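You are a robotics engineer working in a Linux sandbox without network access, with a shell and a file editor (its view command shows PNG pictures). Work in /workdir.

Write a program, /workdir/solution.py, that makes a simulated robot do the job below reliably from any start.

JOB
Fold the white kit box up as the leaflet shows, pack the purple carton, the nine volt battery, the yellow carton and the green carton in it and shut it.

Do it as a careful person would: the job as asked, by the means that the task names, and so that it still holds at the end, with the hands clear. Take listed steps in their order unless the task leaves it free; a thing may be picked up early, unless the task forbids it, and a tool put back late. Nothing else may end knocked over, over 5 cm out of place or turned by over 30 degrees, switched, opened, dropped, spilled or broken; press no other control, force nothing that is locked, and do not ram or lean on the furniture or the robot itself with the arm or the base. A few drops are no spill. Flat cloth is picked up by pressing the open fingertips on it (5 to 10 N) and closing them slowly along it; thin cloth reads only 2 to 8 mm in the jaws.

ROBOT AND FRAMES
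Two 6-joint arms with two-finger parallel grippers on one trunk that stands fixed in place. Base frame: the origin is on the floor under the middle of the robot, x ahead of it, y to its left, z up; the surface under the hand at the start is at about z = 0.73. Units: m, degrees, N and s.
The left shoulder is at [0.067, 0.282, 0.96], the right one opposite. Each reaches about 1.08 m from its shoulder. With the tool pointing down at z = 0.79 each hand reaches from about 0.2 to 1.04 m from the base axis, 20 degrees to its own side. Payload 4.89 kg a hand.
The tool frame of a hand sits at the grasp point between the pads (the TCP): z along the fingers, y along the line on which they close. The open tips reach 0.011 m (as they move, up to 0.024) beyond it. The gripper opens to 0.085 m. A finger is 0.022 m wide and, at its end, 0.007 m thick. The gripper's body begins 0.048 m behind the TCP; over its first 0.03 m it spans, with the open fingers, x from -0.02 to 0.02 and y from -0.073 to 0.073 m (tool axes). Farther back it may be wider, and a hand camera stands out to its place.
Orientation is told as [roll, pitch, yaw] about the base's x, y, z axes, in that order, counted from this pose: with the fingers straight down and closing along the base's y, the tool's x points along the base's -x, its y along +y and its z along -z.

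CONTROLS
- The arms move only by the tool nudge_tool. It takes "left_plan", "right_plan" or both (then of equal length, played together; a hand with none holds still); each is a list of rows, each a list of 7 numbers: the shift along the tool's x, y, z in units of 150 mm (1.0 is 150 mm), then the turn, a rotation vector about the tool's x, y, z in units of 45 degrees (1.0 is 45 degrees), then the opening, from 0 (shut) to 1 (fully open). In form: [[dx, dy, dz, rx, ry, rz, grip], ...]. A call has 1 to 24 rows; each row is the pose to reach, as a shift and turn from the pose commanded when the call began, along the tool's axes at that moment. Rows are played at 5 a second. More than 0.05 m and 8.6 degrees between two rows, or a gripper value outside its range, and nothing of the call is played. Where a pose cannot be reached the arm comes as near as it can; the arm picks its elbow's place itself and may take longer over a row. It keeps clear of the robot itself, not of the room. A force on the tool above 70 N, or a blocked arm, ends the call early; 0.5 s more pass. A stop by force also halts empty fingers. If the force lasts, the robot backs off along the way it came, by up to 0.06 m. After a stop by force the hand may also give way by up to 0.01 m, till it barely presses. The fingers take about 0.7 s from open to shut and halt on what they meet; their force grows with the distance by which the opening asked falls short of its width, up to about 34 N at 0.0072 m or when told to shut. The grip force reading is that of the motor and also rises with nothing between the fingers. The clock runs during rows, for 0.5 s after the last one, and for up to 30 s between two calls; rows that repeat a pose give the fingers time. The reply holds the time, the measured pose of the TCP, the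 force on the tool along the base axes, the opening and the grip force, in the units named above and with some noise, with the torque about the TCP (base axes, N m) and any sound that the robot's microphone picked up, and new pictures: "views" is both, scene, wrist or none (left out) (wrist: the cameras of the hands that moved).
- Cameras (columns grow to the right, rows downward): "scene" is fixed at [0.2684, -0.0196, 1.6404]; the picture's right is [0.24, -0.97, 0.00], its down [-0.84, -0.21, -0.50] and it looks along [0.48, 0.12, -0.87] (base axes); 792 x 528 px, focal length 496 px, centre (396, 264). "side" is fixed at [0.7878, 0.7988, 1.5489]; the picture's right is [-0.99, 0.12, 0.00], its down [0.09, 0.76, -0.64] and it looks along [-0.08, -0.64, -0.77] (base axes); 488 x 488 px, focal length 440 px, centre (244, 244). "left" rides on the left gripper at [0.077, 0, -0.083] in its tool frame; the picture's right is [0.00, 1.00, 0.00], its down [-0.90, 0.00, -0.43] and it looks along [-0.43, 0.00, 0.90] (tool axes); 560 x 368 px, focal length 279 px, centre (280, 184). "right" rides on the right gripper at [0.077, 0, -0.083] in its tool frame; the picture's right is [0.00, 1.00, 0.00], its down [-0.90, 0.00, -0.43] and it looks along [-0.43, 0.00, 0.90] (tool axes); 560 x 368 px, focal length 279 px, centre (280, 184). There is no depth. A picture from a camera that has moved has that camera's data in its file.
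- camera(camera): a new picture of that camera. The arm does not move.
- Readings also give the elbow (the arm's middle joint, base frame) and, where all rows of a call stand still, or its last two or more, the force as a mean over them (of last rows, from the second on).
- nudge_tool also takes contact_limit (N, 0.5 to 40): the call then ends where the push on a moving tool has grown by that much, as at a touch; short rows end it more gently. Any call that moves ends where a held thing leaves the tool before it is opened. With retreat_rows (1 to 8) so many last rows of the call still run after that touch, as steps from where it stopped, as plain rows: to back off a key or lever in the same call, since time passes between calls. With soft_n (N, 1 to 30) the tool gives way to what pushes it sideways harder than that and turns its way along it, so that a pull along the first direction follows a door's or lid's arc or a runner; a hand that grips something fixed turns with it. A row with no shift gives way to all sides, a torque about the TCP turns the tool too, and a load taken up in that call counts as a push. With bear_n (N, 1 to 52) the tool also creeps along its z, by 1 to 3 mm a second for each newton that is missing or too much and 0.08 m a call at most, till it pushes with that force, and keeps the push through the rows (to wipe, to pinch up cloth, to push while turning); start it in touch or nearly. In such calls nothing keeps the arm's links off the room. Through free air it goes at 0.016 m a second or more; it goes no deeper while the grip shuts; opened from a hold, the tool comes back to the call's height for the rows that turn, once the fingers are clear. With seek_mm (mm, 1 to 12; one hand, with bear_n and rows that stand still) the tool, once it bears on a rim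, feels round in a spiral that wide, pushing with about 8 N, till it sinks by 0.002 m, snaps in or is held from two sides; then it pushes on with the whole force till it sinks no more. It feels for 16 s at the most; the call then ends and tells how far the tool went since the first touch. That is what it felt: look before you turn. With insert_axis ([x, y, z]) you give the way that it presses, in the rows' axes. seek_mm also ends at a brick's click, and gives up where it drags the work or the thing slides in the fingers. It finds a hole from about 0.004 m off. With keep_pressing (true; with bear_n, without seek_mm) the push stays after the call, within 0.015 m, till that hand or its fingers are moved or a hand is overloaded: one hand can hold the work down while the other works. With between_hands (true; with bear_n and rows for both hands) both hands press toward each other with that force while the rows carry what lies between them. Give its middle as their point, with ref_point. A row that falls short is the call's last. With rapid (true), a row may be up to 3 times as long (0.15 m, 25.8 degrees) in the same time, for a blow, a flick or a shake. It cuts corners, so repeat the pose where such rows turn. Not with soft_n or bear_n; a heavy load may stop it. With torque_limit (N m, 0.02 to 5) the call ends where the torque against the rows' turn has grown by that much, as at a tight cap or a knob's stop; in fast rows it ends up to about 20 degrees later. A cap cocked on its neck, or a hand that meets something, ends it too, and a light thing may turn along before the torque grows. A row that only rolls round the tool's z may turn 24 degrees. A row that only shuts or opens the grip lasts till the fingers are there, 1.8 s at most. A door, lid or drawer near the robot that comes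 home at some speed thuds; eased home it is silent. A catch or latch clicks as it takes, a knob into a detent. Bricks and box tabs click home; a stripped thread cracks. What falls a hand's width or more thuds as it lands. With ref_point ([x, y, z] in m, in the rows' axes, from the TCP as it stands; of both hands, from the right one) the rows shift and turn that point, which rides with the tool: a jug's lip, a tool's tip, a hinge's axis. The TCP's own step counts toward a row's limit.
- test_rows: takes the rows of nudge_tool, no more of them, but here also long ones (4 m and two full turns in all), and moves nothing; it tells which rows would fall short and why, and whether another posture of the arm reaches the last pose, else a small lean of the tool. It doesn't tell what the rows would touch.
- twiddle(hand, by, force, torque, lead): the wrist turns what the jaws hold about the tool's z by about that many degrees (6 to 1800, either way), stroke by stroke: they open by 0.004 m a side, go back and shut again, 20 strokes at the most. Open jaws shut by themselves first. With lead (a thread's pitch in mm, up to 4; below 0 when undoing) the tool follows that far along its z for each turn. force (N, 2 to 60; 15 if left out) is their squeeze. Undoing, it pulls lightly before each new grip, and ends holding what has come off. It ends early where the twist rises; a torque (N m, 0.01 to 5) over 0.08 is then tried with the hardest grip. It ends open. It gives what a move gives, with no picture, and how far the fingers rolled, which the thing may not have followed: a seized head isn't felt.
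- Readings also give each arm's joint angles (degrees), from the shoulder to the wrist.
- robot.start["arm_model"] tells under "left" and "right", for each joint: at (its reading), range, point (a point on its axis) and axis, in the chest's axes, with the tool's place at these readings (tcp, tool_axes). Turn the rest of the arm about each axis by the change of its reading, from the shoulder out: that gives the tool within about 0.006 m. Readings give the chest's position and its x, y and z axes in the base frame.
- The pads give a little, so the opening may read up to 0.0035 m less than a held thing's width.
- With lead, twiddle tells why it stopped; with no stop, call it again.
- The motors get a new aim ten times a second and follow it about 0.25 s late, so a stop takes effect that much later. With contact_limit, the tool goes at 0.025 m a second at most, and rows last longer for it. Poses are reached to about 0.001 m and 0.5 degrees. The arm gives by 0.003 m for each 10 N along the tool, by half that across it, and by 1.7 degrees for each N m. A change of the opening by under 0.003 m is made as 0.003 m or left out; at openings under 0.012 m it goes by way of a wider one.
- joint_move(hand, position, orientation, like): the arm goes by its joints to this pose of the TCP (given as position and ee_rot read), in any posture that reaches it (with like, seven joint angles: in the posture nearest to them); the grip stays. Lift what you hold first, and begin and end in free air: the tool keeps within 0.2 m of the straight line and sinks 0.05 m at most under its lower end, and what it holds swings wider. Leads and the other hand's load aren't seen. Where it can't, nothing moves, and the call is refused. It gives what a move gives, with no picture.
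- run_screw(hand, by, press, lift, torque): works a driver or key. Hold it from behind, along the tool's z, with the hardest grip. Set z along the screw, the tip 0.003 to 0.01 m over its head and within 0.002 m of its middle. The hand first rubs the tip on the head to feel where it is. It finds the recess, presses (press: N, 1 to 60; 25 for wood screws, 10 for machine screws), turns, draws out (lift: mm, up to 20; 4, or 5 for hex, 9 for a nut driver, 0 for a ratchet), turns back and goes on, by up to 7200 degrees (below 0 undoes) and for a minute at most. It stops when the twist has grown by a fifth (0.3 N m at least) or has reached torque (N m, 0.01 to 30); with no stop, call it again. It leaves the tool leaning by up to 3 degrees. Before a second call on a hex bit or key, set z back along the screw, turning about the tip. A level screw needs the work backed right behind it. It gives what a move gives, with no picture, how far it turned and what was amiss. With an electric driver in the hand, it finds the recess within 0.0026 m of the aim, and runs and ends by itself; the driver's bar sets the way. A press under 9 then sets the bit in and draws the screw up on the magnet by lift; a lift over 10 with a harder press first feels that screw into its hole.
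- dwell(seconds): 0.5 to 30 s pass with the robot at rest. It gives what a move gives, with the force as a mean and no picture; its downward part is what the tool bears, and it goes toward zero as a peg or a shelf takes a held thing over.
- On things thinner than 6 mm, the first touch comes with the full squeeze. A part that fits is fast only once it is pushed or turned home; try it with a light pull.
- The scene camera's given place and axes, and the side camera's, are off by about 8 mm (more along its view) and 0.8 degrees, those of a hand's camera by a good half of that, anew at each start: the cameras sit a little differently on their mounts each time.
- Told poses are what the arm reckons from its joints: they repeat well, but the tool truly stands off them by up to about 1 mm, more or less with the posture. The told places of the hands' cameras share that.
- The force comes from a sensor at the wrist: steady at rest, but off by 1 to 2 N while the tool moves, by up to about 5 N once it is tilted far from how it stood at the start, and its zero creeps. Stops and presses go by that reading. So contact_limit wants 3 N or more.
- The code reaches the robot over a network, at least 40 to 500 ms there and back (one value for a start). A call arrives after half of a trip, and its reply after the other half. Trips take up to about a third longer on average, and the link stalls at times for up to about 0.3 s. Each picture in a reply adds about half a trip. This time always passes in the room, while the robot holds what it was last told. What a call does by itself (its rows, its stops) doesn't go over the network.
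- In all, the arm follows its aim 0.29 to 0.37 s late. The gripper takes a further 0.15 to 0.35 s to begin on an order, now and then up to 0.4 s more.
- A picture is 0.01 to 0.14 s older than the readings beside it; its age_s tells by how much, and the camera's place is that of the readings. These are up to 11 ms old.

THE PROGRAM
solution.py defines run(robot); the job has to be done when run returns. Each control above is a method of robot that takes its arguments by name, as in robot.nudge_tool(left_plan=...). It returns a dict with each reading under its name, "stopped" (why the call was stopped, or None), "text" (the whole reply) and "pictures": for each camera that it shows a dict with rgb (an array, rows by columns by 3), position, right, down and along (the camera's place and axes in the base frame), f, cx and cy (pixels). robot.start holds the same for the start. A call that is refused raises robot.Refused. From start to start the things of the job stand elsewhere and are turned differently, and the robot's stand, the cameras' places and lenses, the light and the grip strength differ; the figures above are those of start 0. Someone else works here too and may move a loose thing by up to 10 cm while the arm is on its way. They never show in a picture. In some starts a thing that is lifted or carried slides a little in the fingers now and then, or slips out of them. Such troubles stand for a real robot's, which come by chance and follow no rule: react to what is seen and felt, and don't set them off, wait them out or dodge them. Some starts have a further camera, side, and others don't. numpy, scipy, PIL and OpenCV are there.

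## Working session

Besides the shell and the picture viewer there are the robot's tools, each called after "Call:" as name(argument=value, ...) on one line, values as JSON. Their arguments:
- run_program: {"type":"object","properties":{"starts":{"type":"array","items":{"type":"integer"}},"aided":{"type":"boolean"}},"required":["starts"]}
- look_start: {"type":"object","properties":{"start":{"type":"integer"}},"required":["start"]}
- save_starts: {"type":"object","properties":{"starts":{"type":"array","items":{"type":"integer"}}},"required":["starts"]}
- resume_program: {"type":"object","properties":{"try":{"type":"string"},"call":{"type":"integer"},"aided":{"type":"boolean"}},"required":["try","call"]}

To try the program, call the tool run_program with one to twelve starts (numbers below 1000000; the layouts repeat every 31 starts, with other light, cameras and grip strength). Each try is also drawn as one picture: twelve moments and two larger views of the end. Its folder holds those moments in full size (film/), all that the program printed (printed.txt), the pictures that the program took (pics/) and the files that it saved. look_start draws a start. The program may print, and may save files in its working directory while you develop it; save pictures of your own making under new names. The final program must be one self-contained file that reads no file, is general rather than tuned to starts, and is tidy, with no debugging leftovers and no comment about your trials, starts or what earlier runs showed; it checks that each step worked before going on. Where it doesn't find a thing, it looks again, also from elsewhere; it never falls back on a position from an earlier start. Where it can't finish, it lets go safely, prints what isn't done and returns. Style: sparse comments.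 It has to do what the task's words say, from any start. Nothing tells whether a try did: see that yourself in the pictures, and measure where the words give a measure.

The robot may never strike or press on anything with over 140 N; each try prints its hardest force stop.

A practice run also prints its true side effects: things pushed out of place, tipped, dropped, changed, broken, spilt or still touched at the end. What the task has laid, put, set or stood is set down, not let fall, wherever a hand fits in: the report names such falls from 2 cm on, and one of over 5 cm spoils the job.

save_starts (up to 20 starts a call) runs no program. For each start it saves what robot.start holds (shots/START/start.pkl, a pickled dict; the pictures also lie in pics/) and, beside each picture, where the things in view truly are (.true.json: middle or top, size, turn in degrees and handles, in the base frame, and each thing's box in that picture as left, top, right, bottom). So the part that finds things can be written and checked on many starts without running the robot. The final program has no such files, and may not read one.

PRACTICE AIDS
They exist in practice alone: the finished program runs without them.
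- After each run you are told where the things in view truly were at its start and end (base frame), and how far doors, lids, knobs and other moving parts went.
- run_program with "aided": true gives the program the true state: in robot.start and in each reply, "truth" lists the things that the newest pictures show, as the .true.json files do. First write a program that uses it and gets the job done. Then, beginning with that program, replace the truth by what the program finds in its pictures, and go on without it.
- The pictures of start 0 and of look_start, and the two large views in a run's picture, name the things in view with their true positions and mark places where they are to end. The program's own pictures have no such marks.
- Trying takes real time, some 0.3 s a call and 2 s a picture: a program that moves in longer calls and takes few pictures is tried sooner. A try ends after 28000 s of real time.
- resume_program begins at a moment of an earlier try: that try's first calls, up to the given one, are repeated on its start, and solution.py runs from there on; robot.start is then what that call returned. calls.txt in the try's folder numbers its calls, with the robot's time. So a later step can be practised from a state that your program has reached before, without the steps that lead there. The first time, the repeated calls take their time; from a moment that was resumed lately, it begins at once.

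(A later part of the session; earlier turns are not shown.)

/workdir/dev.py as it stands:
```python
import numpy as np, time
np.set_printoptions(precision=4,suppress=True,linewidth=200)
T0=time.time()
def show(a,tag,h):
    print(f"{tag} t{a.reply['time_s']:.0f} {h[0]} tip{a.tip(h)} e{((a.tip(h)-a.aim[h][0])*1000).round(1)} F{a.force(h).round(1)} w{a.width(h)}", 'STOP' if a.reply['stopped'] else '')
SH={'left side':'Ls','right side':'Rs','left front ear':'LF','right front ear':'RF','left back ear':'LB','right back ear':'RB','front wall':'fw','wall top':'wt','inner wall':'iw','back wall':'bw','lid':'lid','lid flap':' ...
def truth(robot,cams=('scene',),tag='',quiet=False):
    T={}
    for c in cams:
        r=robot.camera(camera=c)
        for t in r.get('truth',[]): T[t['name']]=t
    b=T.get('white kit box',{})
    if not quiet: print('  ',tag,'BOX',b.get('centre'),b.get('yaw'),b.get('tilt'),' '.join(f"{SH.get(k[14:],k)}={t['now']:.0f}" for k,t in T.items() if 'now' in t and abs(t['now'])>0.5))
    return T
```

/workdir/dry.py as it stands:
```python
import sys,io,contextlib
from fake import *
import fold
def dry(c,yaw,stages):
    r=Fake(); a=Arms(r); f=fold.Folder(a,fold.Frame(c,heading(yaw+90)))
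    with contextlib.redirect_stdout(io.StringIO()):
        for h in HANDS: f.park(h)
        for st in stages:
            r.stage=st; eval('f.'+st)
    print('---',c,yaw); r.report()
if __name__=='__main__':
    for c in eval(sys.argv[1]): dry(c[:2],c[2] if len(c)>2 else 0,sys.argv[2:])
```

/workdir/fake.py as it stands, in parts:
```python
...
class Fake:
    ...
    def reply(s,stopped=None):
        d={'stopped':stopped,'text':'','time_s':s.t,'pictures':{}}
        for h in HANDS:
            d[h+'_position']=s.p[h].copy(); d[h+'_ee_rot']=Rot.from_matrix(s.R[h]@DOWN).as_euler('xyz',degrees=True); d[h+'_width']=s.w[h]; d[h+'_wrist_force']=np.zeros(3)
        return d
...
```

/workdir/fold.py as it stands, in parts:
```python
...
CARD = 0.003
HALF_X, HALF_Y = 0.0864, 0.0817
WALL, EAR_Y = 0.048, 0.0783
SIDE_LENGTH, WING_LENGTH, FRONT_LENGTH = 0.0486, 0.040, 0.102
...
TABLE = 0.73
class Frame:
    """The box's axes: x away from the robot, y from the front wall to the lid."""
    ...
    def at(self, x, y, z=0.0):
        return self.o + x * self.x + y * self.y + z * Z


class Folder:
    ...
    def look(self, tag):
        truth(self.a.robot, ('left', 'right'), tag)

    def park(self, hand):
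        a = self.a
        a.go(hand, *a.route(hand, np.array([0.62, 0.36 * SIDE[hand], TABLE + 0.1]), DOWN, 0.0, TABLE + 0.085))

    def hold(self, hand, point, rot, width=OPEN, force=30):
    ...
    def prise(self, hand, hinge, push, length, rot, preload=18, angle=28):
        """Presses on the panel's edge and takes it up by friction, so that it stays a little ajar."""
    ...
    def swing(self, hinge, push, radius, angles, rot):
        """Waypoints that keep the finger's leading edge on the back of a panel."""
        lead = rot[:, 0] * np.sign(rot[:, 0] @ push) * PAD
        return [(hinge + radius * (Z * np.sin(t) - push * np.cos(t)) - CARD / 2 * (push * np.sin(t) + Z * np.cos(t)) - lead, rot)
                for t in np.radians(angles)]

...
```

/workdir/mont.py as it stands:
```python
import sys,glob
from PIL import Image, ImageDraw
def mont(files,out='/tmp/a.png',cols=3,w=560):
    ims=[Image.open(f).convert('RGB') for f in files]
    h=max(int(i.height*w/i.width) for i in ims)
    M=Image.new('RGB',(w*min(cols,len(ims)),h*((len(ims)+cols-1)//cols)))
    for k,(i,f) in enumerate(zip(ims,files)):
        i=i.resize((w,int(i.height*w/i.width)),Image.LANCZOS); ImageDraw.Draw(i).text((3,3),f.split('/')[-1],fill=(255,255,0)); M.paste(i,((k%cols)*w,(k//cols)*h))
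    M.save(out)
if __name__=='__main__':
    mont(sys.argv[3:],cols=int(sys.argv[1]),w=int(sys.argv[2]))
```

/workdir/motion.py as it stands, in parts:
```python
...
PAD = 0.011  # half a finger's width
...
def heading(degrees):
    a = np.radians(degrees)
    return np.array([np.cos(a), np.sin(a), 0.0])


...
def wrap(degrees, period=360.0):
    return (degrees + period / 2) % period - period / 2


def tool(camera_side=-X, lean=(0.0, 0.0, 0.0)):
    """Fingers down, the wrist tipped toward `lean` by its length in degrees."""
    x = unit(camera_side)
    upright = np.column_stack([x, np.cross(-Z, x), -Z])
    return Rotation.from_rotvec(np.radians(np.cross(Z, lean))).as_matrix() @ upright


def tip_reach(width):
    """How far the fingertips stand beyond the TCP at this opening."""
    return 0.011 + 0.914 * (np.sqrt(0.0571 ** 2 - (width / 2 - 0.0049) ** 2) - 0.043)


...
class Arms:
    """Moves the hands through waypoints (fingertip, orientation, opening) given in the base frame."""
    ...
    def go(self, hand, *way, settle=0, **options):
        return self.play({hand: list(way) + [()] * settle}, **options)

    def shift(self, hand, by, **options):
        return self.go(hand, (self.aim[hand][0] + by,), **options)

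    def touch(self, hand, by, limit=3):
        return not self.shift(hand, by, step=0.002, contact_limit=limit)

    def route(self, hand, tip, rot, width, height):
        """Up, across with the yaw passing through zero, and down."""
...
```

Call:
resume_program(try="016_start14", call=33, aided=true)

```text
start 14: the program ran to its end; ended at 159 s after 63 calls; force stops 0; side effects: none; picture: runs/017_start14/film.png
truly, at the start (base frame, m): white kit box middle [0.783, -0.067, 0.731], turned 0.0 degrees; purple carton middle [0.755, 0.301, 0.738], turned 124.0 degrees; white kit box inside top [0.783, -0.065, 0.733], turned 0.0 degrees; nine volt battery middle [0.935, 0.329, 0.739], turned -139.0 degrees; yellow carton middle [0.729, -0.305, 0.74], turned 39.0 degrees; green carton middle [0.946, -0.368, 0.739], turned 58.0 degrees; white kit box left lid wing middle [0.683, 0.143, 0.731], turned to 0.0 degrees (shut 90.0, open 0.0); white kit box lid flap middle [0.784, 0.235, 0.731], turned to 0.0 degrees (shut 90.0, open 0.0); white kit box lid middle [0.783, 0.139, 0.731], turned to 0.0 degrees (shut 90.0, open 0.0); white kit box left back ear middle [0.673, 0.039, 0.731], turned to 0.0 degrees (shut 90.0, open 0.0); white kit box inner wall middle [0.783, -0.227, 0.731], turned to 0.0 degrees (shut 90.0, open 0.0); white kit box wall top middle [0.783, -0.2, 0.731], turned to -0.0 degrees (shut 90.0, open 0.0); white kit box back wall middle [0.783, 0.039, 0.731], turned to -0.0 degrees (shut 90.0, open 0.0); white kit box left front ear middle [0.672, -0.174, 0.731], turned to -0.0 degrees (shut 90.0, open 0.0); white kit box front wall middle [0.783, -0.173, 0.731], turned to -0.0 degrees (shut 90.0, open 0.0); white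 kit box right lid wing middle [0.884, 0.142, 0.731], turned to 0.0 degrees (shut 90.0, open 0.0)
truly, at the end (base frame, m): white kit box middle [0.726, -0.071, 0.732], turned 1.0 degrees; purple carton middle [0.755, 0.301, 0.738], turned 124.0 degrees; white kit box inside top [0.726, -0.069, 0.733], turned 1.0 degrees; nine volt battery middle [0.935, 0.329, 0.739], turned -139.0 degrees; yellow carton middle [0.729, -0.305, 0.74], turned 39.0 degrees; green carton middle [0.946, -0.368, 0.739], turned 58.0 degrees; white kit box lid flap middle [0.722, 0.231, 0.732], turned to 0.0 degrees (shut 90.0, open 0.0); white kit box inner wall middle [0.728, -0.231, 0.732], turned to 0.1 degrees (shut 90.0, open 0.0); white kit box wall top middle [0.728, -0.204, 0.732], turned to 0.1 degrees (shut 90.0, open 0.0); white kit box left front ear middle [0.661, -0.153, 0.763], turned to 83.2 degrees (shut 90.0, open 0.0); white kit box front wall middle [0.727, -0.177, 0.731], turned to -0.0 degrees (shut 90.0, open 0.0); white kit box left lid wing middle [0.623, 0.137, 0.732], turned to 0.0 degrees (shut 90.0, open 0.0); white kit box lid middle [0.723, 0.135, 0.731], turned to 0.0 degrees (shut 90.0, open 0.0); white kit box right front ear middle [0.794, -0.153, 0.764], turned to 80.8 degrees (shut 90.0, open 0.0); white kit box left side middle [0.632, -0.072, 0.755], turned to 72.3 degrees (shut 90.0, open 0.0); white kit box right lid wing middle [0.824, 0.14, 0.732], turned to 0.0 degrees (shut 90.0, open 0.0)
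truly, parts that move: white kit box left lid wing turns from 90 (shut) to 0 (open) degrees: 0 at the start, 0 to 0 on the way, 0 at the end; white kit box lid flap turns from 90 (shut) to 0 (open) degrees: 0 at the start, 0 to 0 on the way, 0 at the end; white kit box lid turns from 90 (shut) to 0 (open) degrees: 0 at the start, -0.1 to 0 on the way, 0 at the end; white kit box left back ear turns from 90 (shut) to 0 (open) degrees: 0 at the start, -8.6 to 144.7 on the way, 76.6 at the end; white kit box inner wall turns from 90 (shut) to 0 (open) degrees: 0 at the start, 0 to 0.1 on the way, 0.1 at the end; white kit box wall top turns from 90 (shut) to 0 (open) degrees: -0 at the start, -0 to 0.1 on the way, 0.1 at the end; white kit box back wall turns from 90 (shut) to 0 (open) degrees: -0 at the start, -0.1 to 0.1 on the way, -0 at the end; white kit box left front ear turns from 90 (shut) to 0 (open) degrees: -0 at the start, -8.7 to 156.6 on the way, 83.2 at the end
    BOX [0.726, -0.068, 0.732] 0.0 0 RF=-7
hold t64 r tip[ 0.7552 -0.0683  0.7359] e[-0.   0.2 -0.8] F[-6.7 -2.5 19.6] w0.0857 
90 t73 l tip[ 0.6284 -0.0673  0.7627] e[ 0.5  0.7 -1.7] F[-4.2  0.3 -1. ] w0.0 
   90 BOX [0.728, -0.068, 0.731] -1.0 0 Ls=88 Rs=76 RB=-7 RF=-7
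top t76 l tip[ 0.6579 -0.0677  0.7534] e[0. 0. 0.] F[-3.6  0.5  2.3] w0.0 STOP
   top BOX [0.729, -0.068, 0.731] 0.0 0 Ls=138 Rs=76 LB=-8 LF=-8 RB=-7 RF=-7
   rest BOX [0.729, -0.068, 0.731] -1.0 0 Rs=76 Ls=74 RB=-7 RF=-7 LB=-2 LF=-2
    BOX [0.728, -0.068, 0.732] -1.0 0 LF=-2 RF=-7 Ls=74
hold t96 l tip[0.7324 0.0821 0.7326] e[ 0.  -0.2 -0.5] F[-4.8  2.3 14.9] w0.0857 
ear t104 r tip[ 0.7867 -0.1175  0.7455] e[-1.8  0.5 -0.5] F[-0.4 -0.7 -0.2] w0.0 
   ear BOX [0.728, -0.068, 0.732] -1.0 0 RF=152 Rs=72 RB=-7 LB=-2
   rest BOX [0.728, -0.068, 0.731] -1.0 0 RF=81 RB=-7 LB=-2
ear t114 r tip[ 0.6648 -0.1157  0.7461] e[-1.1  0.2  0.1] F[ 0.5 -0.7 -0.2] w0.0 
   ear BOX [0.728, -0.068, 0.731] -1.0 0 LF=157 Ls=70 RB=-7 LB=-2
   rest BOX [0.728, -0.068, 0.731] -1.0 0 LF=83 RB=-7 LB=-2
    BOX [0.728, -0.068, 0.732] -1.0 0 LF=83 RF=81 Ls=70
hold t130 r tip[ 0.7255 -0.2155  0.7305] e[ 0.5  2.1 -2.2] F[-2.5  1.8 12.7] w0.086 
ear t139 l tip[ 0.791  -0.0201  0.7459] e[ 0.8  0.  -0.1] F[-0.6  0.6 -0.3] w0.0 
   ear BOX [0.726, -0.071, 0.732] 1.0 0 RB=160 Rs=70 LF=83 RF=81 Ls=70
   rest BOX [0.726, -0.071, 0.732] 1.0 0 RB=87 LF=83 RF=81 Rs=70
ear t148 l tip[ 0.6689 -0.0179  0.7461] e[1.3 0.1 0.1] F[ 0.4  0.9 -0.3] w0.0 
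   ear BOX [0.726, -0.071, 0.732] 1.0 0 LB=145 Ls=72 LF=83 RF=81 RB=87 Rs=70
   rest BOX [0.726, -0.071, 0.731] 1.0 0 LB=77 LF=83 RF=81 Ls=72
    BOX [0.726, -0.071, 0.732] 1.0 0 LF=83 RF=81 Ls=72
```

```bash
cd /workdir; cat >> fold.py <<'EOF'

    def raise_front(self):
        a, b = self.a, self.box
        hand, hinge, rot = b.front, b.at(0, -HALF_Y, CARD / 2), tool(-b.y)
        self.hold(b.back, b.at(0, 0.025), tool(b.y, 20 * b.y), 0.06)
        floor = self.prise(hand, hinge, b.y, FRONT_LENGTH, rot, 13, 18)
        self.look('ajar')
        for angles in ([5, 10, 20, 30], [40, 50, 60], [70, 80]):
            a.go(hand, *[(hinge * [1, 1, 0] - b.y * ((FRONT_LENGTH - 0.0025 - 0.003 * t) * np.cos(t) + 0.0015 * np.sin(t) + PAD)
                + Z * (floor + max(0.0008, FRONT_LENGTH * np.sin(t) - 0.008 - 0.009 * t)),) for t in np.radians(angles)], step=0.006, settle=2)
            show(a, str(angles), hand); self.look('')
        crest = hinge + WALL * Z
        for angles in ([90], [105, 120, 135], [150, 165, 180]):
            a.go(hand, *self.swing(crest, b.y, 0.037, angles, rot), step=0.006, settle=2)
            show(a, str(angles), hand); self.look('')
        a.go(hand, *self.swing(crest, b.y, 0.037, np.linspace(180, 90, 7), rot), (crest - 0.075 * b.y + 0.025 * Z,))
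        self.look('rest')

    def roll_over(self):
        a, b = self.a, self.box
        hand, rot = b.front, tool(-b.x)
        crest = b.at(0, -HALF_Y + CARD, WALL + CARD / 2)
        def pose(angle):
            t = np.radians(angle)
            inside = 0.036 * np.sin(t) + np.interp(angle, [70, 110], [-0.007, 0.002])
            width = np.interp(angle, [100, 135], [0.052, 0.034]) if angle < 135 else inside + 0.0062
            return crest + (inside - width / 2) * b.y + (0.036 * np.cos(t) + 0.003 * np.sin(t)) * Z, rot, width
        start = pose(0)[0] - 0.055 * b.y - 0.01 * Z
        a.go(hand, *a.route(hand, start, rot, 0.052, TABLE + 0.12), settle=3)
        for angles in ([0], [15, 30, 45, 60], [75, 90], [105, 120], [135], [150], [160], [170]):
            a.go(hand, *map(pose, angles), step=0.006, settle=3)
            show(a, str(angles), hand); self.look('')
        a.go(hand, (b.at(0, -HALF_Y + 0.0034, 0.016), rot, 0.0), settle=5)
        show(a, 'squeeze', hand); self.look('')
        print([l for l in a.reply['text'].split('\n') if 'left' not in l])
        a.go(hand, (None, None, 0.03), settle=4)
        self.look('open')
        a.shift(hand, 0.08 * Z)
        self.look('up')
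EOF
cat > solution.py <<'EOF'
import sys; sys.path.insert(0,'/workdir')
from fold import *
def box_from_truth(robot,cams):
    t=truth(robot,cams)['white kit box']
    return Frame(t['centre'],heading(t['yaw']+90))
def run(robot):
    a=Arms(robot); f=Folder(a,None)
    C=('scene',)
    f.box=box_from_truth(robot,C)
    f.raise_front()
    f.roll_over()
EOF
python3 dry.py "[(0.726,-0.068)]" "raise_front()" "roll_over()"; tail -2 runs/017_start14/calls.txt
```

```text
--- (0.726, -0.068) 0
           arm(9,) grip(9,) reach L0.333 R0.327 q6 8 q5 90
raise_front() arm(0.056, 'w3', 'w3') grip(0.026, 'blk', 'blk') reach L0.158 R0.193 q6 89 q5 71
roll_over() arm(0.06, 'w3', 'w3') grip(0.005, 'blk', 'link') reach L0.164 R0.195 q6 85 q5 71
time 75
95 158.7 s nudge_tool
96 158.8 s camera
```

```bash
cd /workdir; sed -i 's/self.hold(b.back, b.at(0, 0.025), tool(b.y, 20 \* b.y), 0.06)/self.hold(b.back, b.at(0, 0.022), tool(b.y, 27 * b.y), 0.06)/' fold.py; python3 dry.py "[(0.726,-0.068)]" "raise_front()" "roll_over()"
```

```text
--- (0.726, -0.068) 0
           arm(9,) grip(9,) reach L0.333 R0.327 q6 8 q5 90
raise_front() arm(0.069, 'w3', 'w3') grip(0.036, 'blk', 'blk') reach L0.172 R0.193 q6 89 q5 64
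roll_over() arm(0.072, 'w3', 'w3') grip(0.017, 'blk', 'link') reach L0.176 R0.195 q6 85 q5 64
time 75
```

Call:
resume_program(try="017_start14", call=96, aided=true)

```text
start 14: the program ran to its end; ended at 236 s after 73 calls; force stops 0; side effects: kit box is still touched; picture: runs/018_start14/film.png
truly, at the start (base frame, m): white kit box middle [0.783, -0.067, 0.731], turned 0.0 degrees; purple carton middle [0.755, 0.301, 0.738], turned 124.0 degrees; white kit box inside top [0.783, -0.065, 0.733], turned 0.0 degrees; nine volt battery middle [0.935, 0.329, 0.739], turned -139.0 degrees; yellow carton middle [0.729, -0.305, 0.74], turned 39.0 degrees; green carton middle [0.946, -0.368, 0.739], turned 58.0 degrees; white kit box left lid wing middle [0.683, 0.143, 0.731], turned to 0.0 degrees (shut 90.0, open 0.0); white kit box lid flap middle [0.784, 0.235, 0.731], turned to 0.0 degrees (shut 90.0, open 0.0); white kit box lid middle [0.783, 0.139, 0.731], turned to 0.0 degrees (shut 90.0, open 0.0); white kit box left back ear middle [0.673, 0.039, 0.731], turned to 0.0 degrees (shut 90.0, open 0.0); white kit box inner wall middle [0.783, -0.227, 0.731], turned to 0.0 degrees (shut 90.0, open 0.0); white kit box wall top middle [0.783, -0.2, 0.731], turned to -0.0 degrees (shut 90.0, open 0.0); white kit box back wall middle [0.783, 0.039, 0.731], turned to -0.0 degrees (shut 90.0, open 0.0); white kit box left front ear middle [0.672, -0.174, 0.731], turned to -0.0 degrees (shut 90.0, open 0.0); white kit box front wall middle [0.783, -0.173, 0.731], turned to -0.0 degrees (shut 90.0, open 0.0); white kit box right lid wing middle [0.884, 0.142, 0.731], turned to 0.0 degrees (shut 90.0, open 0.0)
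truly, at the end (base frame, m): white kit box middle [0.727, -0.071, 0.731], turned 0.0 degrees; purple carton middle [0.755, 0.301, 0.738], turned 124.0 degrees; white kit box inside top [0.727, -0.069, 0.733], turned 0.0 degrees; nine volt battery middle [0.935, 0.329, 0.739], turned -139.0 degrees; yellow carton middle [0.731, -0.307, 0.74], turned 39.0 degrees; green carton middle [0.946, -0.368, 0.739], turned 58.0 degrees; white kit box back wall middle [0.727, 0.035, 0.731], turned to 0.0 degrees (shut 90.0, open 0.0); white kit box right back ear middle [0.796, 0.009, 0.763], turned to 87.2 degrees (shut 90.0, open 0.0); white kit box left back ear middle [0.658, 0.013, 0.762], turned to 76.6 degrees (shut 90.0, open 0.0); white kit box right side middle [0.822, -0.07, 0.754], turned to 70.5 degrees (shut 90.0, open 0.0); white kit box left side middle [0.633, -0.072, 0.755], turned to 72.3 degrees (shut 90.0, open 0.0); white kit box left front ear middle [0.662, -0.153, 0.763], turned to 83.2 degrees (shut 90.0, open 0.0); white kit box right front ear middle [0.795, -0.153, 0.764], turned to 80.8 degrees (shut 90.0, open 0.0); white kit box front wall middle [0.728, -0.177, 0.731], turned to -0.0 degrees (shut 90.0, open 0.0); white kit box wall top middle [0.728, -0.204, 0.732], turned to 0.1 degrees (shut 90.0, open 0.0); white kit box inner wall middle [0.728, -0.231, 0.732], turned to 0.1 degrees (shut 90.0, open 0.0)
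truly, parts that move: white kit box left lid wing turns from 90 (shut) to 0 (open) degrees: 0 at the start, 0 to 0 on the way, 0 at the end; white kit box lid flap turns from 90 (shut) to 0 (open) degrees: 0 at the start, 0 to 0 on the way, 0 at the end; white kit box lid turns from 90 (shut) to 0 (open) degrees: 0 at the start, -0.1 to 0 on the way, -0 at the end; white kit box left back ear turns from 90 (shut) to 0 (open) degrees: 0 at the start, -8.6 to 144.7 on the way, 76.6 at the end; white kit box inner wall turns from 90 (shut) to 0 (open) degrees: 0 at the start, 0 to 0.1 on the way, 0.1 at the end; white kit box wall top turns from 90 (shut) to 0 (open) degrees: -0 at the start, -0 to 0.1 on the way, 0.1 at the end; white kit box back wall turns from 90 (shut) to 0 (open) degrees: -0 at the start, -0.1 to 0.1 on the way, 0 at the end; white kit box left front ear turns from 90 (shut) to 0 (open) degrees: -0 at the start, -8.7 to 156.6 on the way, 83.2 at the end
 0.1] F[ 0.2 -0.4  0.2] w0.0 
    BOX [0.727, -0.071, 0.731] 1.0 0 RB=87 LB=77 LF=83 RF=81 Rs=70 Ls=72
[150, 165, 180] t202 r tip[ 0.7254 -0.1269  0.781 ] e[-1.5 -0.2  0. ] F[ 0.1 -0.2  0.1] w0.0 
    BOX [0.727, -0.071, 0.731] 0.0 0 LF=83 RB=87 RF=81 LB=77 Rs=70 Ls=72
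   rest BOX [0.727, -0.071, 0.731] 0.0 0 RB=87 LB=77 Rs=70 Ls=72 LF=83 RF=81
[0] t213 r tip[ 0.7263 -0.1829  0.8155] e[-1.7 -0.2  0. ] F[ 0.2 -0.5 -0.2] w0.052 
    BOX [0.727, -0.071, 0.731] 0.0 0 RB=87 LB=77 Rs=70 Ls=72 LF=83 RF=81
[15, 30, 45, 60] t217 r tip[ 0.7258 -0.1518  0.8   ] e[-1.6 -0.3 -0.1] F[ 0.2 -0.5 -0. ] w0.052 
    BOX [0.727, -0.071, 0.731] 0.0 0 RB=87 LF=83 LB=77 RF=81 Rs=70 Ls=72
[75, 90] t219 r tip[ 0.7256 -0.1423  0.7828] e[-1.7 -0.1  0.3] F[ 0.3 -0.1  0.2] w0.052 
    BOX [0.727, -0.071, 0.731] 0.0 0 LF=83 RF=81 RB=87 LB=77 Rs=70 Ls=72
[105, 120] t221 r tip[ 0.7254 -0.1377  0.7644] e[-1.7 -0.3  0.3] F[-0.1  0.1  0. ] w0.0411 
    BOX [0.727, -0.071, 0.731] 0.0 0 LF=83 RF=81 RB=87 LB=77 Rs=70 Ls=72
[135] t224 r tip[ 0.7254 -0.1392  0.7565] e[-1.8 -0.1  0.3] F[ 0.1 -0.   0.2] w0.0333 
    BOX [0.727, -0.071, 0.731] 0.0 0 LF=83 RF=81 RB=87 LB=77 Rs=70 Ls=72
[150] t226 r tip[ 0.7256 -0.1422  0.7502] e[-1.7  0.6  0.3] F[0.1 0.1 0.1] w0.0265 
    BOX [0.727, -0.071, 0.731] 0.0 0 LF=83 RF=81 RB=87 LB=77 Rs=70 Ls=72
[160] t227 r tip[ 0.7259 -0.1456  0.7469] e[-1.4  0.1  0.2] F[ 0.2 -0.   0. ] w0.0204 
    BOX [0.727, -0.071, 0.731] 0.0 0 LF=83 RF=81 RB=87 LB=77 Rs=70 Ls=72
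[170] t229 r tip[ 0.7258 -0.1482  0.7449] e[-1.5  0.5  0.3] F[0.1 0.  0.2] w0.0143 
    BOX [0.727, -0.071, 0.731] 0.0 0 LF=83 RF=81 RB=87 LB=77 Rs=70 Ls=72
squeeze t231 r tip[ 0.7255 -0.149   0.7463] e[-1.8  0.3  0.3] F[-0.   0.3 -0.2] w0.0 
    BOX [0.727, -0.071, 0.731] 0.0 0 LF=83 RF=81 RB=87 LB=77 Rs=70 Ls=72
['time_s: 231.3', 'right_position: [0.7257, -0.1493, 0.77]', 'right_ee_rot: [0.8, 0.4, 1.0]', 'right_wrist_force: [0.1, 0.4, -0.2]', 'right_mean force: [-0.02, 0.31, -0.16]', 'right_torque: [-0.06, 0.04, 0.01]', 'right_width: 0.0', 'right_grasp_force: 19.2', 'right_joint angles: [11.1, 45.4, 0.0, 83.7, 128.7, 89.1, 10.1]', 'right_elbow: [0.3549, -0.3549, 1.259]', "right joints allow a turn about the tool's z of: [160.0, -180.0]", 'chest position: [-0.0007, -0.0001, 0.9599]', 'chest axes: [[1.0, 0.0, 0.0008], [0.0, 1.0, 0.0], [-0.0008, 0.0, 1.0]]']
   open BOX [0.727, -0.071, 0.731] 0.0 0 LF=83 RF=81 RB=87 LB=77 Rs=70 Ls=72
   up BOX [0.727, -0.071, 0.731] 0.0 0 RB=87 LB=77 Rs=70 Ls=72 LF=83 RF=81
```

```bash
cd /workdir; head -22 runs/018_start14/printed.txt | cut -c1-130; ls runs/018_start14/pics | head -20
```

```text
    BOX [0.726, -0.071, 0.732] 1.0 0 LF=83 RF=81 Ls=72
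hold t168 l tip[ 0.7269 -0.0486  0.7371] e[ 0.7 -0.5 -1.4] F[-1.2  0.6 22. ] w0.0629 
table t173 r tip[ 0.7311 -0.2727  0.7497] e[0. 0. 0.] F[-0.3  0.4  3.7] w0.0 STOP
in t174 r tip[ 0.7273 -0.2647  0.7485] e[-2.1 -0.1 -0.9] F[-0.  -0.3  0.7] w0.0 
in t176 r tip[ 0.7269 -0.2604  0.7488] e[-2.4  0.7 -0.6] F[ 0.3 -0.2 -0.2] w0.0 
in t177 r tip[ 0.7271 -0.2575  0.7484] e[-2.2  0.  -1. ] F[ 0.  -0.3 -0.2] w0.0 
in t178 r tip[ 0.7274 -0.2536  0.7485] e[-1.8  0.4 -0.9] F[ 0.2 -0.4 -0.3] w0.0 
in t180 r tip[ 0.7267 -0.2501  0.7491] e[-2.4  0.4 -0.3] F[-0.  -0.3 -0.1] w0.0 
in t181 r tip[ 0.7271 -0.2468  0.7483] e[-2.   0.1 -1.1] F[ 0.2 -0.2 -0.1] w0.0 
edge 0.07979642348720162 0.102
lifted t184 r tip[ 0.7271 -0.2393  0.7737] e[-1.8  0.2 -0.6] F[ 0.1 -0.3 -0.4] w0.0 
   lifted BOX [0.726, -0.071, 0.731] 1.0 0 RB=87 LB=77 Rs=70 Ls=72 LF=83 RF=81
   ajar BOX [0.726, -0.071, 0.731] 1.0 0 RB=87 LB=77 Rs=70 Ls=72 LF=83 RF=81
[5, 10, 20, 30] t189 r tip[ 0.7269 -0.2492  0.7869] e[-2.2 -0.  -1.1] F[ 0.3 -0.3 -0.6] w0.0 
    BOX [0.727, -0.071, 0.731] 1.0 0 RB=87 LB=77 Rs=70 Ls=72 LF=83 RF=81
[40, 50, 60] t192 r tip[ 0.7271 -0.214   0.82  ] e[-1.4 -0.9 -0.6] F[ 0.  -0.2 -0.1] w0.0 
    BOX [0.727, -0.071, 0.731] 1.0 0 RB=87 LB=77 Rs=70 Ls=72 LF=83 RF=81
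[70, 80] t195 r tip[ 0.7268 -0.1817  0.829 ] e[-1.1 -0.  -0.6] F[ 0.3 -0.3 -0.1] w0.0 
    BOX [0.727, -0.071, 0.731] 1.0 0 RB=87 LB=77 Rs=70 Ls=72 LF=83 RF=81
[90] t197 r tip[ 0.726  -0.1653  0.8164] e[-1.6 -0.1 -0.1] F[ 0.2 -0.3  0.1] w0.0 
    BOX [0.727, -0.071, 0.731] 1.0 0 RB=87 LB=77 Rs=70 Ls=72 LF=83 RF=81
[105, 120, 135] t200 r tip[ 0.7254 -0.1388  0.8068] e[-1.7 -0.2  0.1] F[ 0.2 -0.4  0.2] w0.0 
122_scene.json
122_scene.png
123_scene.json
123_scene.png
138_left.json
138_left.png
139_right.json
139_right.png
141_left.json
141_left.png
142_right.json
142_right.png
145_left.json
145_left.png
146_right.json
146_right.png
148_left.json
148_left.png
149_right.json
149_right.png
```

```bash
cd /workdir; python3 - <<'EOF'
import topv,collections
S=collections.defaultdict(set)
for s in range(31):
    for k,t in topv.truth(s).items():
        if 'size' in t: S[k].add(tuple(t['size']))
print(dict(S))
s=open('motion.py').read()
s=s.replace('''    def touch(self''','''    def grip(self, hand, width, **options):
        """Sets the opening with the wrist at rest."""
        tip, rot, before = self.aim[hand]
        return self.go(hand, (tip + (tip_reach(width) - tip_reach(before)) * rot[:, 2], rot, width), settle=2, **options)

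    def touch(self''')
open('motion.py','w').write(s)
EOF
cat > solution.py <<'EOF'
import sys; sys.path.insert(0,'/workdir')
from fold import *
def box_from_truth(robot,cams):
    t=truth(robot,cams)['white kit box']
    return Frame(t['centre'],heading(t['yaw']+90))
def run(robot):
    a=Arms(robot); f=Folder(a,None); h='right'
    p=np.array([0.729,-0.305,0.738]); R=tool(-heading(39))
    a.go(h,*a.route(h,p,R,0.06,0.82))
    for w in (0.036,0.033,0.030):
        a.grip(h,w); print(w,a.width(h),a.reply[h+'_grasp_force'])
    q=np.array([0.74,-0.385,0.741])
    a.go(h,*a.route(h,q,R,None,0.78),settle=2); show(a,'carry',h)
    a.touch(h,-0.01*Z); show(a,'down',h)
    a.grip(h,0.055); a.shift(h,0.08*Z); f.park(h)
    C=('scene',)
    f.box=box_from_truth(robot,C)
    f.raise_front()
    f.roll_over()
EOF
python3 - <<'EOF'
s=open('/workdir/dev.py').read()
s=s.replace("for k,t in T.items() if 'now' in t and abs(t['now'])>0.5))","for k,t in sorted(T.items()) if 'now' in t and (abs(t['now']-LAST.get(k,0))>0.7)))\n    LAST.update({k:t['now'] for k,t in T.items() if 'now' in t})").replace("T0=time.time()","T0=time.time(); LAST={}")
open('/workdir/dev.py','w').write(s)
EOF
```

```text
{'white kit box': {(0.173, 0.163, 0.003)}, 'purple carton': {(0.06, 0.053, 0.017)}, 'white kit box inside': {(0.146, 0.126)}, 'nine volt battery': {(0.049, 0.026, 0.018)}, 'yellow carton': {(0.062, 0.036, 0.02)}, 'green carton': {(0.066, 0.044, 0.018)}}
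```

Call:
resume_program(try="017_start14", call=96, aided=true)

```text
start 14: the program ran to its end; ended at 252 s after 80 calls; force stops 0; side effects: kit box is still touched; picture: runs/019_start14/film.png
truly, at the start (base frame, m): white kit box middle [0.783, -0.067, 0.731], turned 0.0 degrees; purple carton middle [0.755, 0.301, 0.738], turned 124.0 degrees; white kit box inside top [0.783, -0.065, 0.733], turned 0.0 degrees; nine volt battery middle [0.935, 0.329, 0.739], turned -139.0 degrees; yellow carton middle [0.729, -0.305, 0.74], turned 39.0 degrees; green carton middle [0.946, -0.368, 0.739], turned 58.0 degrees; white kit box left lid wing middle [0.683, 0.143, 0.731], turned to 0.0 degrees (shut 90.0, open 0.0); white kit box lid flap middle [0.784, 0.235, 0.731], turned to 0.0 degrees (shut 90.0, open 0.0); white kit box lid middle [0.783, 0.139, 0.731], turned to 0.0 degrees (shut 90.0, open 0.0); white kit box left back ear middle [0.673, 0.039, 0.731], turned to 0.0 degrees (shut 90.0, open 0.0); white kit box inner wall middle [0.783, -0.227, 0.731], turned to 0.0 degrees (shut 90.0, open 0.0); white kit box wall top middle [0.783, -0.2, 0.731], turned to -0.0 degrees (shut 90.0, open 0.0); white kit box back wall middle [0.783, 0.039, 0.731], turned to -0.0 degrees (shut 90.0, open 0.0); white kit box left front ear middle [0.672, -0.174, 0.731], turned to -0.0 degrees (shut 90.0, open 0.0); white kit box front wall middle [0.783, -0.173, 0.731], turned to -0.0 degrees (shut 90.0, open 0.0); white kit box right lid wing middle [0.884, 0.142, 0.731], turned to 0.0 degrees (shut 90.0, open 0.0)
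truly, at the end (base frame, m): white kit box middle [0.728, -0.07, 0.731], turned 1.0 degrees; purple carton middle [0.755, 0.301, 0.738], turned 124.0 degrees; white kit box inside top [0.728, -0.068, 0.733], turned 1.0 degrees; nine volt battery middle [0.935, 0.329, 0.739], turned -139.0 degrees; yellow carton middle [0.7, -0.351, 0.748], turned 53.0 degrees; green carton middle [0.946, -0.368, 0.739], turned 58.0 degrees; white kit box back wall middle [0.727, 0.036, 0.731], turned to 0.0 degrees (shut 90.0, open 0.0); white kit box right back ear middle [0.796, 0.01, 0.763], turned to 87.1 degrees (shut 90.0, open 0.0); white kit box left back ear middle [0.658, 0.014, 0.762], turned to 76.6 degrees (shut 90.0, open 0.0); white kit box left side middle [0.634, -0.071, 0.755], turned to 72.3 degrees (shut 90.0, open 0.0); white kit box right side middle [0.822, -0.069, 0.754], turned to 70.5 degrees (shut 90.0, open 0.0); white kit box left front ear middle [0.662, -0.152, 0.763], turned to 83.2 degrees (shut 90.0, open 0.0); white kit box right front ear middle [0.796, -0.152, 0.764], turned to 80.8 degrees (shut 90.0, open 0.0); white kit box front wall middle [0.729, -0.176, 0.732], turned to 0.1 degrees (shut 90.0, open 0.0); white kit box wall top middle [0.729, -0.203, 0.732], turned to 10.2 degrees (shut 90.0, open 0.0); white kit box inner wall middle [0.729, -0.23, 0.736], turned to -1.5 degrees (shut 90.0, open 0.0)
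truly, parts that move: white kit box left lid wing turns from 90 (shut) to 0 (open) degrees: 0 at the start, 0 to 0 on the way, 0 at the end; white kit box lid flap turns from 90 (shut) to 0 (open) degrees: 0 at the start, 0 to 0 on the way, 0 at the end; white kit box lid turns from 90 (shut) to 0 (open) degrees: 0 at the start, 0 to 0 on the way, -0 at the end; white kit box left back ear turns from 90 (shut) to 0 (open) degrees: 0 at the start, 0 to 76.6 on the way, 76.6 at the end; white kit box inner wall turns from 90 (shut) to 0 (open) degrees: 0 at the start, -1.5 to 13.3 on the way, -1.5 at the end; white kit box wall top turns from 90 (shut) to 0 (open) degrees: -0 at the start, -0.1 to 14.2 on the way, 10.2 at the end; white kit box back wall turns from 90 (shut) to 0 (open) degrees: -0 at the start, -0 to -0 on the way, 0 at the end; white kit box left front ear turns from 90 (shut) to 0 (open) degrees: -0 at the start, -0 to 83.2 on the way, 83.2 at the end
727, -0.07, 0.731] 1.0 0 fw=9 iw=13 wt=14
[40, 50, 60] t208 r tip[ 0.7292 -0.2135  0.8   ] e[ 0.8 -0.3 -1. ] F[ 0.2 -0.6 -0.6] w0.0 
    BOX [0.727, -0.07, 0.731] 1.0 0 fw=0 iw=-2 wt=10
[70, 80] t211 r tip[ 0.7288 -0.182   0.8093] e[ 0.9 -0.3 -0.7] F[ 0.2  0.  -0.1] w0.0 
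    BOX [0.727, -0.07, 0.731] 1.0 0 
[90] t213 r tip[ 0.7286 -0.1652  0.8158] e[ 0.9 -0.1 -0.7] F[ 0.1 -0.4 -0.3] w0.0 
    BOX [0.727, -0.07, 0.731] 1.0 0 
[105, 120, 135] t215 r tip[ 0.7276 -0.1385  0.8057] e[ 0.4  0.  -1. ] F[ 0.1 -0.3  0.3] w0.0 
    BOX [0.727, -0.07, 0.731] 1.0 0 
[150, 165, 180] t218 r tip[ 0.7276 -0.1264  0.7802] e[ 0.6  0.2 -0.8] F[ 0.2 -0.   0.3] w0.0 
    BOX [0.727, -0.07, 0.731] 1.0 0 
   rest BOX [0.727, -0.07, 0.731] 1.0 0 
[0] t229 r tip[ 0.7282 -0.183   0.8145] e[ 0.3 -0.3 -1. ] F[ 0.2 -0.4  0.1] w0.0524 
    BOX [0.727, -0.07, 0.731] 1.0 0 
[15, 30, 45, 60] t232 r tip[ 0.728  -0.1517  0.7991] e[ 0.6 -0.2 -1. ] F[ 0.1 -0.3  0.2] w0.0524 
    BOX [0.727, -0.07, 0.731] 1.0 0 
[75, 90] t235 r tip[ 0.728  -0.1426  0.7814] e[ 0.8 -0.4 -1.1] F[ 0.2 -0.2  0.2] w0.052 
    BOX [0.727, -0.07, 0.731] 1.0 0 
[105, 120] t237 r tip[ 0.7275 -0.1376  0.7631] e[ 0.3 -0.3 -1. ] F[ 0.2 -0.2  0.1] w0.0411 
    BOX [0.727, -0.07, 0.731] 1.0 0 
[135] t239 r tip[ 0.7278 -0.1396  0.7549] e[ 0.6 -0.6 -1.3] F[ 0.1 -0.1  0.1] w0.0333 
    BOX [0.727, -0.07, 0.731] 1.0 0 
[150] t241 r tip[ 0.728  -0.1428  0.7485] e[ 0.7 -0.1 -1.4] F[0.  0.1 0.3] w0.0265 
    BOX [0.727, -0.07, 0.731] 1.0 0 
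[160] t243 r tip[ 0.728  -0.1453  0.7459] e[ 0.7  0.3 -0.8] F[-0.  -0.1  0.1] w0.0204 
    BOX [0.727, -0.07, 0.731] 1.0 0 
[170] t245 r tip[ 0.7279 -0.1488  0.744 ] e[ 0.5 -0.2 -0.6] F[ 0.  -0.1  0.1] w0.0143 
    BOX [0.727, -0.07, 0.731] 1.0 0 
squeeze t247 r tip[ 0.728  -0.1495  0.7451] e[ 0.6 -0.2 -0.9] F[-0.1  0.2 -0.2] w0.0 
    BOX [0.728, -0.07, 0.731] 1.0 0 
['time_s: 247.0', 'right_position: [0.7281, -0.1496, 0.7688]', 'right_ee_rot: [0.2, 0.3, 1.3]', 'right_wrist_force: [-0.1, 0.3, -0.4]', 'right_mean force: [-0.1, 0.17, -0.25]', 'right_torque: [-0.04, 0.01, 0.01]', 'right_width: 0.0', 'right_grasp_force: 18.9', 'right_joint angles: [11.2, 45.7, 0.0, 83.1, 128.5, 89.7, 10.0]', 'right_elbow: [0.357, -0.354, 1.2569]', "right joints allow a turn about the tool's z of: [160.0, -180.0]", 'chest position: [-0.0007, 0.0001, 0.96]', 'chest axes: [[1.0, 0.0, 0.0008], [0.0, 1.0, -0.0001], [-0.0008, 0.0001, 1.0]]']
   open BOX [0.728, -0.07, 0.731] 1.0 0 
   up BOX [0.728, -0.07, 0.731] 1.0 0
```

```bash
cd /workdir; head -36 runs/019_start14/printed.txt | cut -c1-130
```

```text
0.036 0.0364 0.0
0.033 0.0333 0.0
0.03 0.0303 0.0
carry t169 r tip[ 0.7397 -0.3855  0.7417] e[-0.3 -0.5  0.7] F[0.7 0.3 4.4] w0.0303 
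down t171 r tip[ 0.7394 -0.3854  0.7322] e[-0.6 -0.4  1.2] F[ 0.  -0.1  0.2] w0.0303 
    BOX [0.726, -0.071, 0.732] 1.0 0 LF=83 Ls=72 RF=81
hold t185 l tip[ 0.7265 -0.0491  0.7373] e[ 0.9 -0.5 -0.9] F[-1.4  0.7 22.2] w0.0626 
table t190 r tip[ 0.7284 -0.2721  0.7301] e[0. 0. 0.] F[0.7 0.3 1.6] w0.0 STOP
in t193 r tip[ 0.7293 -0.2648  0.7304] e[-0.1 -0.1  0.6] F[-0.1 -0.9  1.8] w0.0 
in t194 r tip[ 0.7298 -0.2641  0.7303] e[ 0.4 -2.8  0.5] F[-3.3 -5.8  4.1] w0.0 
in t195 r tip[ 0.73   -0.2639  0.7304] e[ 0.7 -4.8  0.6] F[ -1.7 -11.4   3.8] w0.0 
in t197 r tip[ 0.7301 -0.2637  0.7304] e[ 0.8 -5.1  0.6] F[ -1.6 -11.9   3.5] w0.0 
edge 0.09825418102457108 0.102
lifted t199 r tip[ 0.7304 -0.258   0.7586] e[ 1.2 -4.  -0.9] F[ 0.5 -9.5  1.1] w0.0 
   lifted BOX [0.727, -0.07, 0.731] 1.0 0 fw=7 iw=9 LB=77 RB=87 Rs=70 wt=10
   ajar BOX [0.727, -0.07, 0.731] 1.0 0 fw=0 iw=0 wt=-0
[5, 10, 20, 30] t205 r tip[ 0.73   -0.2532  0.7687] e[ 0.8 -4.   0.3] F[-0.6 -9.4  2. ] w0.0 
    BOX [0.727, -0.07, 0.731] 1.0 0 fw=9 iw=13 wt=14
[40, 50, 60] t208 r tip[ 0.7292 -0.2135  0.8   ] e[ 0.8 -0.3 -1. ] F[ 0.2 -0.6 -0.6] w0.0 
    BOX [0.727, -0.07, 0.731] 1.0 0 fw=0 iw=-2 wt=10
[70, 80] t211 r tip[ 0.7288 -0.182   0.8093] e[ 0.9 -0.3 -0.7] F[ 0.2  0.  -0.1] w0.0 
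    BOX [0.727, -0.07, 0.731] 1.0 0 
[90] t213 r tip[ 0.7286 -0.1652  0.8158] e[ 0.9 -0.1 -0.7] F[ 0.1 -0.4 -0.3] w0.0 
    BOX [0.727, -0.07, 0.731] 1.0 0 
[105, 120, 135] t215 r tip[ 0.7276 -0.1385  0.8057] e[ 0.4  0.  -1. ] F[ 0.1 -0.3  0.3] w0.0 
    BOX [0.727, -0.07, 0.731] 1.0 0 
[150, 165, 180] t218 r tip[ 0.7276 -0.1264  0.7802] e[ 0.6  0.2 -0.8] F[ 0.2 -0.   0.3] w0.0 
    BOX [0.727, -0.07, 0.731] 1.0 0 
   rest BOX [0.727, -0.07, 0.731] 1.0 0 
[0] t229 r tip[ 0.7282 -0.183   0.8145] e[ 0.3 -0.3 -1. ] F[ 0.2 -0.4  0.1] w0.0524 
    BOX [0.727, -0.07, 0.731] 1.0 0 
[15, 30, 45, 60] t232 r tip[ 0.728  -0.1517  0.7991] e[ 0.6 -0.2 -1. ] F[ 0.1 -0.3  0.2] w0.0524 
    BOX [0.727, -0.07, 0.731] 1.0 0 
[75, 90] t235 r tip[ 0.728  -0.1426  0.7814] e[ 0.8 -0.4 -1.1] F[ 0.2 -0.2  0.2] w0.052 
    BOX [0.727, -0.07, 0.731] 1.0 0 
[105, 120] t237 r tip[ 0.7275 -0.1376  0.7631] e[ 0.3 -0.3 -1. ] F[ 0.2 -0.2  0.1] w0.0411 
```

```bash
cd /workdir; ls runs/019_start14/film; sed -n 95,112p runs/019_start14/calls.txt; python3 mont.py 3 520 $(ls runs/019_start14/film/* | head -6)
```

```text
00_159s.png
01_159s.png
02_169s.png
03_169s.png
04_176s.png
05_189s.png
06_199s.png
07_211s.png
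08_226s.png
09_226s.png
10_239s.png
11_252s.png
95 158.7 s nudge_tool
96 158.8 s camera
97 161.2 s nudge_tool
98 162.9 s nudge_tool
99 164.3 s nudge_tool
100 165.6 s nudge_tool
101 169.1 s nudge_tool
102 170.8 s nudge_tool
103 172.5 s nudge_tool
104 173.9 s nudge_tool
105 175.8 s nudge_tool
106 175.9 s camera
107 180.8 s nudge_tool
108 182.6 s nudge_tool
109 184.6 s nudge_tool
110 188.8 s nudge_tool
111 190.4 s nudge_tool
112 192.7 s nudge_tool
```

View /tmp/a.png

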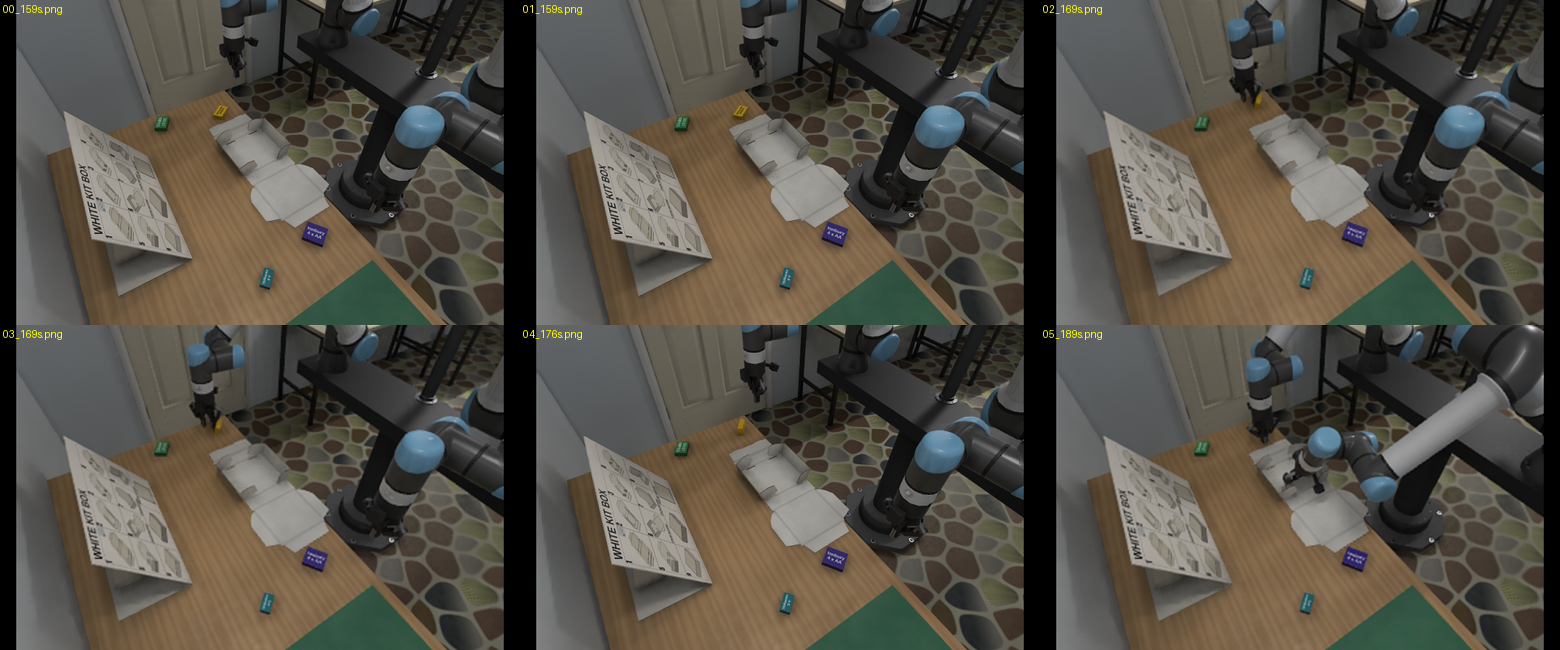

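```bash
cd /workdir; python3 - <<'EOF'
s=open('fold.py').read()
i=s.index("        floor = self.prise(hand, hinge, b.y, FRONT_LENGTH"); j=s.index("    def roll_over")
s=s[:i]+'''        kink, length = hinge - (WALL + CARD) * b.y, FRONT_LENGTH - WALL - CARD
        floor = self.prise(hand, kink, b.y, length, rot, 20, 42)
        self.look('ajar')
        def tip(out, z): return (hinge * [1, 1, 0] - b.y * (out + PAD) + Z * (floor + z),)
        for pts in ([(0.0995, 0.0008), (0.097, 0.009), (0.0935, 0.017)], [(0.088, 0.024), (0.082, 0.03)], [(0.075, 0.034), (0.058, 0.04)], [(0.03, 0.052)], [(0.0015, 0.064)]):
            a.go(hand, *[tip(*p) for p in pts], step=0.005, settle=2)
            show(a, str(pts[-1]), hand); self.look('')
        a.go(hand, tip(0.03, 0.052), tip(0.075, 0.052), tip(0.09, 0.06))
        self.look('rest')

'''+s[j:]
s=s.replace('''        start = pose(0)[0] - 0.055 * b.y - 0.01 * Z
        a.go(hand, *a.route(hand, start, rot, 0.052, TABLE + 0.12), settle=3)
        for angles in ([0], [15, 30, 45, 60], [75, 90],''','''        start = pose(0)[0] - 0.085 * b.y - 0.032 * Z
        a.go(hand, (start, rot, 0.052), settle=3)
        a.go(hand, (start + 0.04 * b.y,), (pose(0)[0] - 0.018 * Z,), step=0.008, settle=2)
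        show(a, 'up', hand); self.look('')
        for angles in ([20, 30, 45, 60], [75, 90],''')
s=s.replace("print([l for l in a.reply['text'].split('\\n') if 'left' not in l])","print([l for l in a.reply['text'].split('\\n') if not l.startswith(('left','right','chest'))])")
open('fold.py','w').write(s)
EOF
cat > solution.py <<'EOF'
import sys; sys.path.insert(0,'/workdir')
from fold import *
def box_from_truth(robot,cams):
    t=truth(robot,cams)['white kit box']
    return Frame(t['centre'],heading(t['yaw']+90))
def run(robot):
    a=Arms(robot); f=Folder(a,None); h='right'
    def where():
        t=truth(robot,('scene','right'),quiet=True)['yellow carton']; print('yellow',t['centre'],t['yaw'],a.tip(h)); return np.array(t['centre']),tool(-heading(wrap(t['yaw'],180)))
    p,R=where()
    for z in (0.07,0.03,0.03):
        a.go(h,*a.route(h,p+z*Z,R,0.06,0.76)); p,R=where()
    a.go(h,(p-0.002*Z,R))
    for w in (0.036,0.033,0.030):
        a.grip(h,w); print(w,a.width(h),a.reply[h+'_grasp_force'])
    q=np.array([0.8,-0.385,0.742])
    a.go(h,*a.route(h,q,R,None,0.78),settle=2); show(a,'carry',h)
    a.touch(h,-0.01*Z); show(a,'down',h)
    a.grip(h,0.055); a.shift(h,0.08*Z); f.park(h)
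    C=('scene',)
    f.box=box_from_truth(robot,C)
    f.raise_front()
    f.roll_over()
EOF
```

```text
(no output)
```

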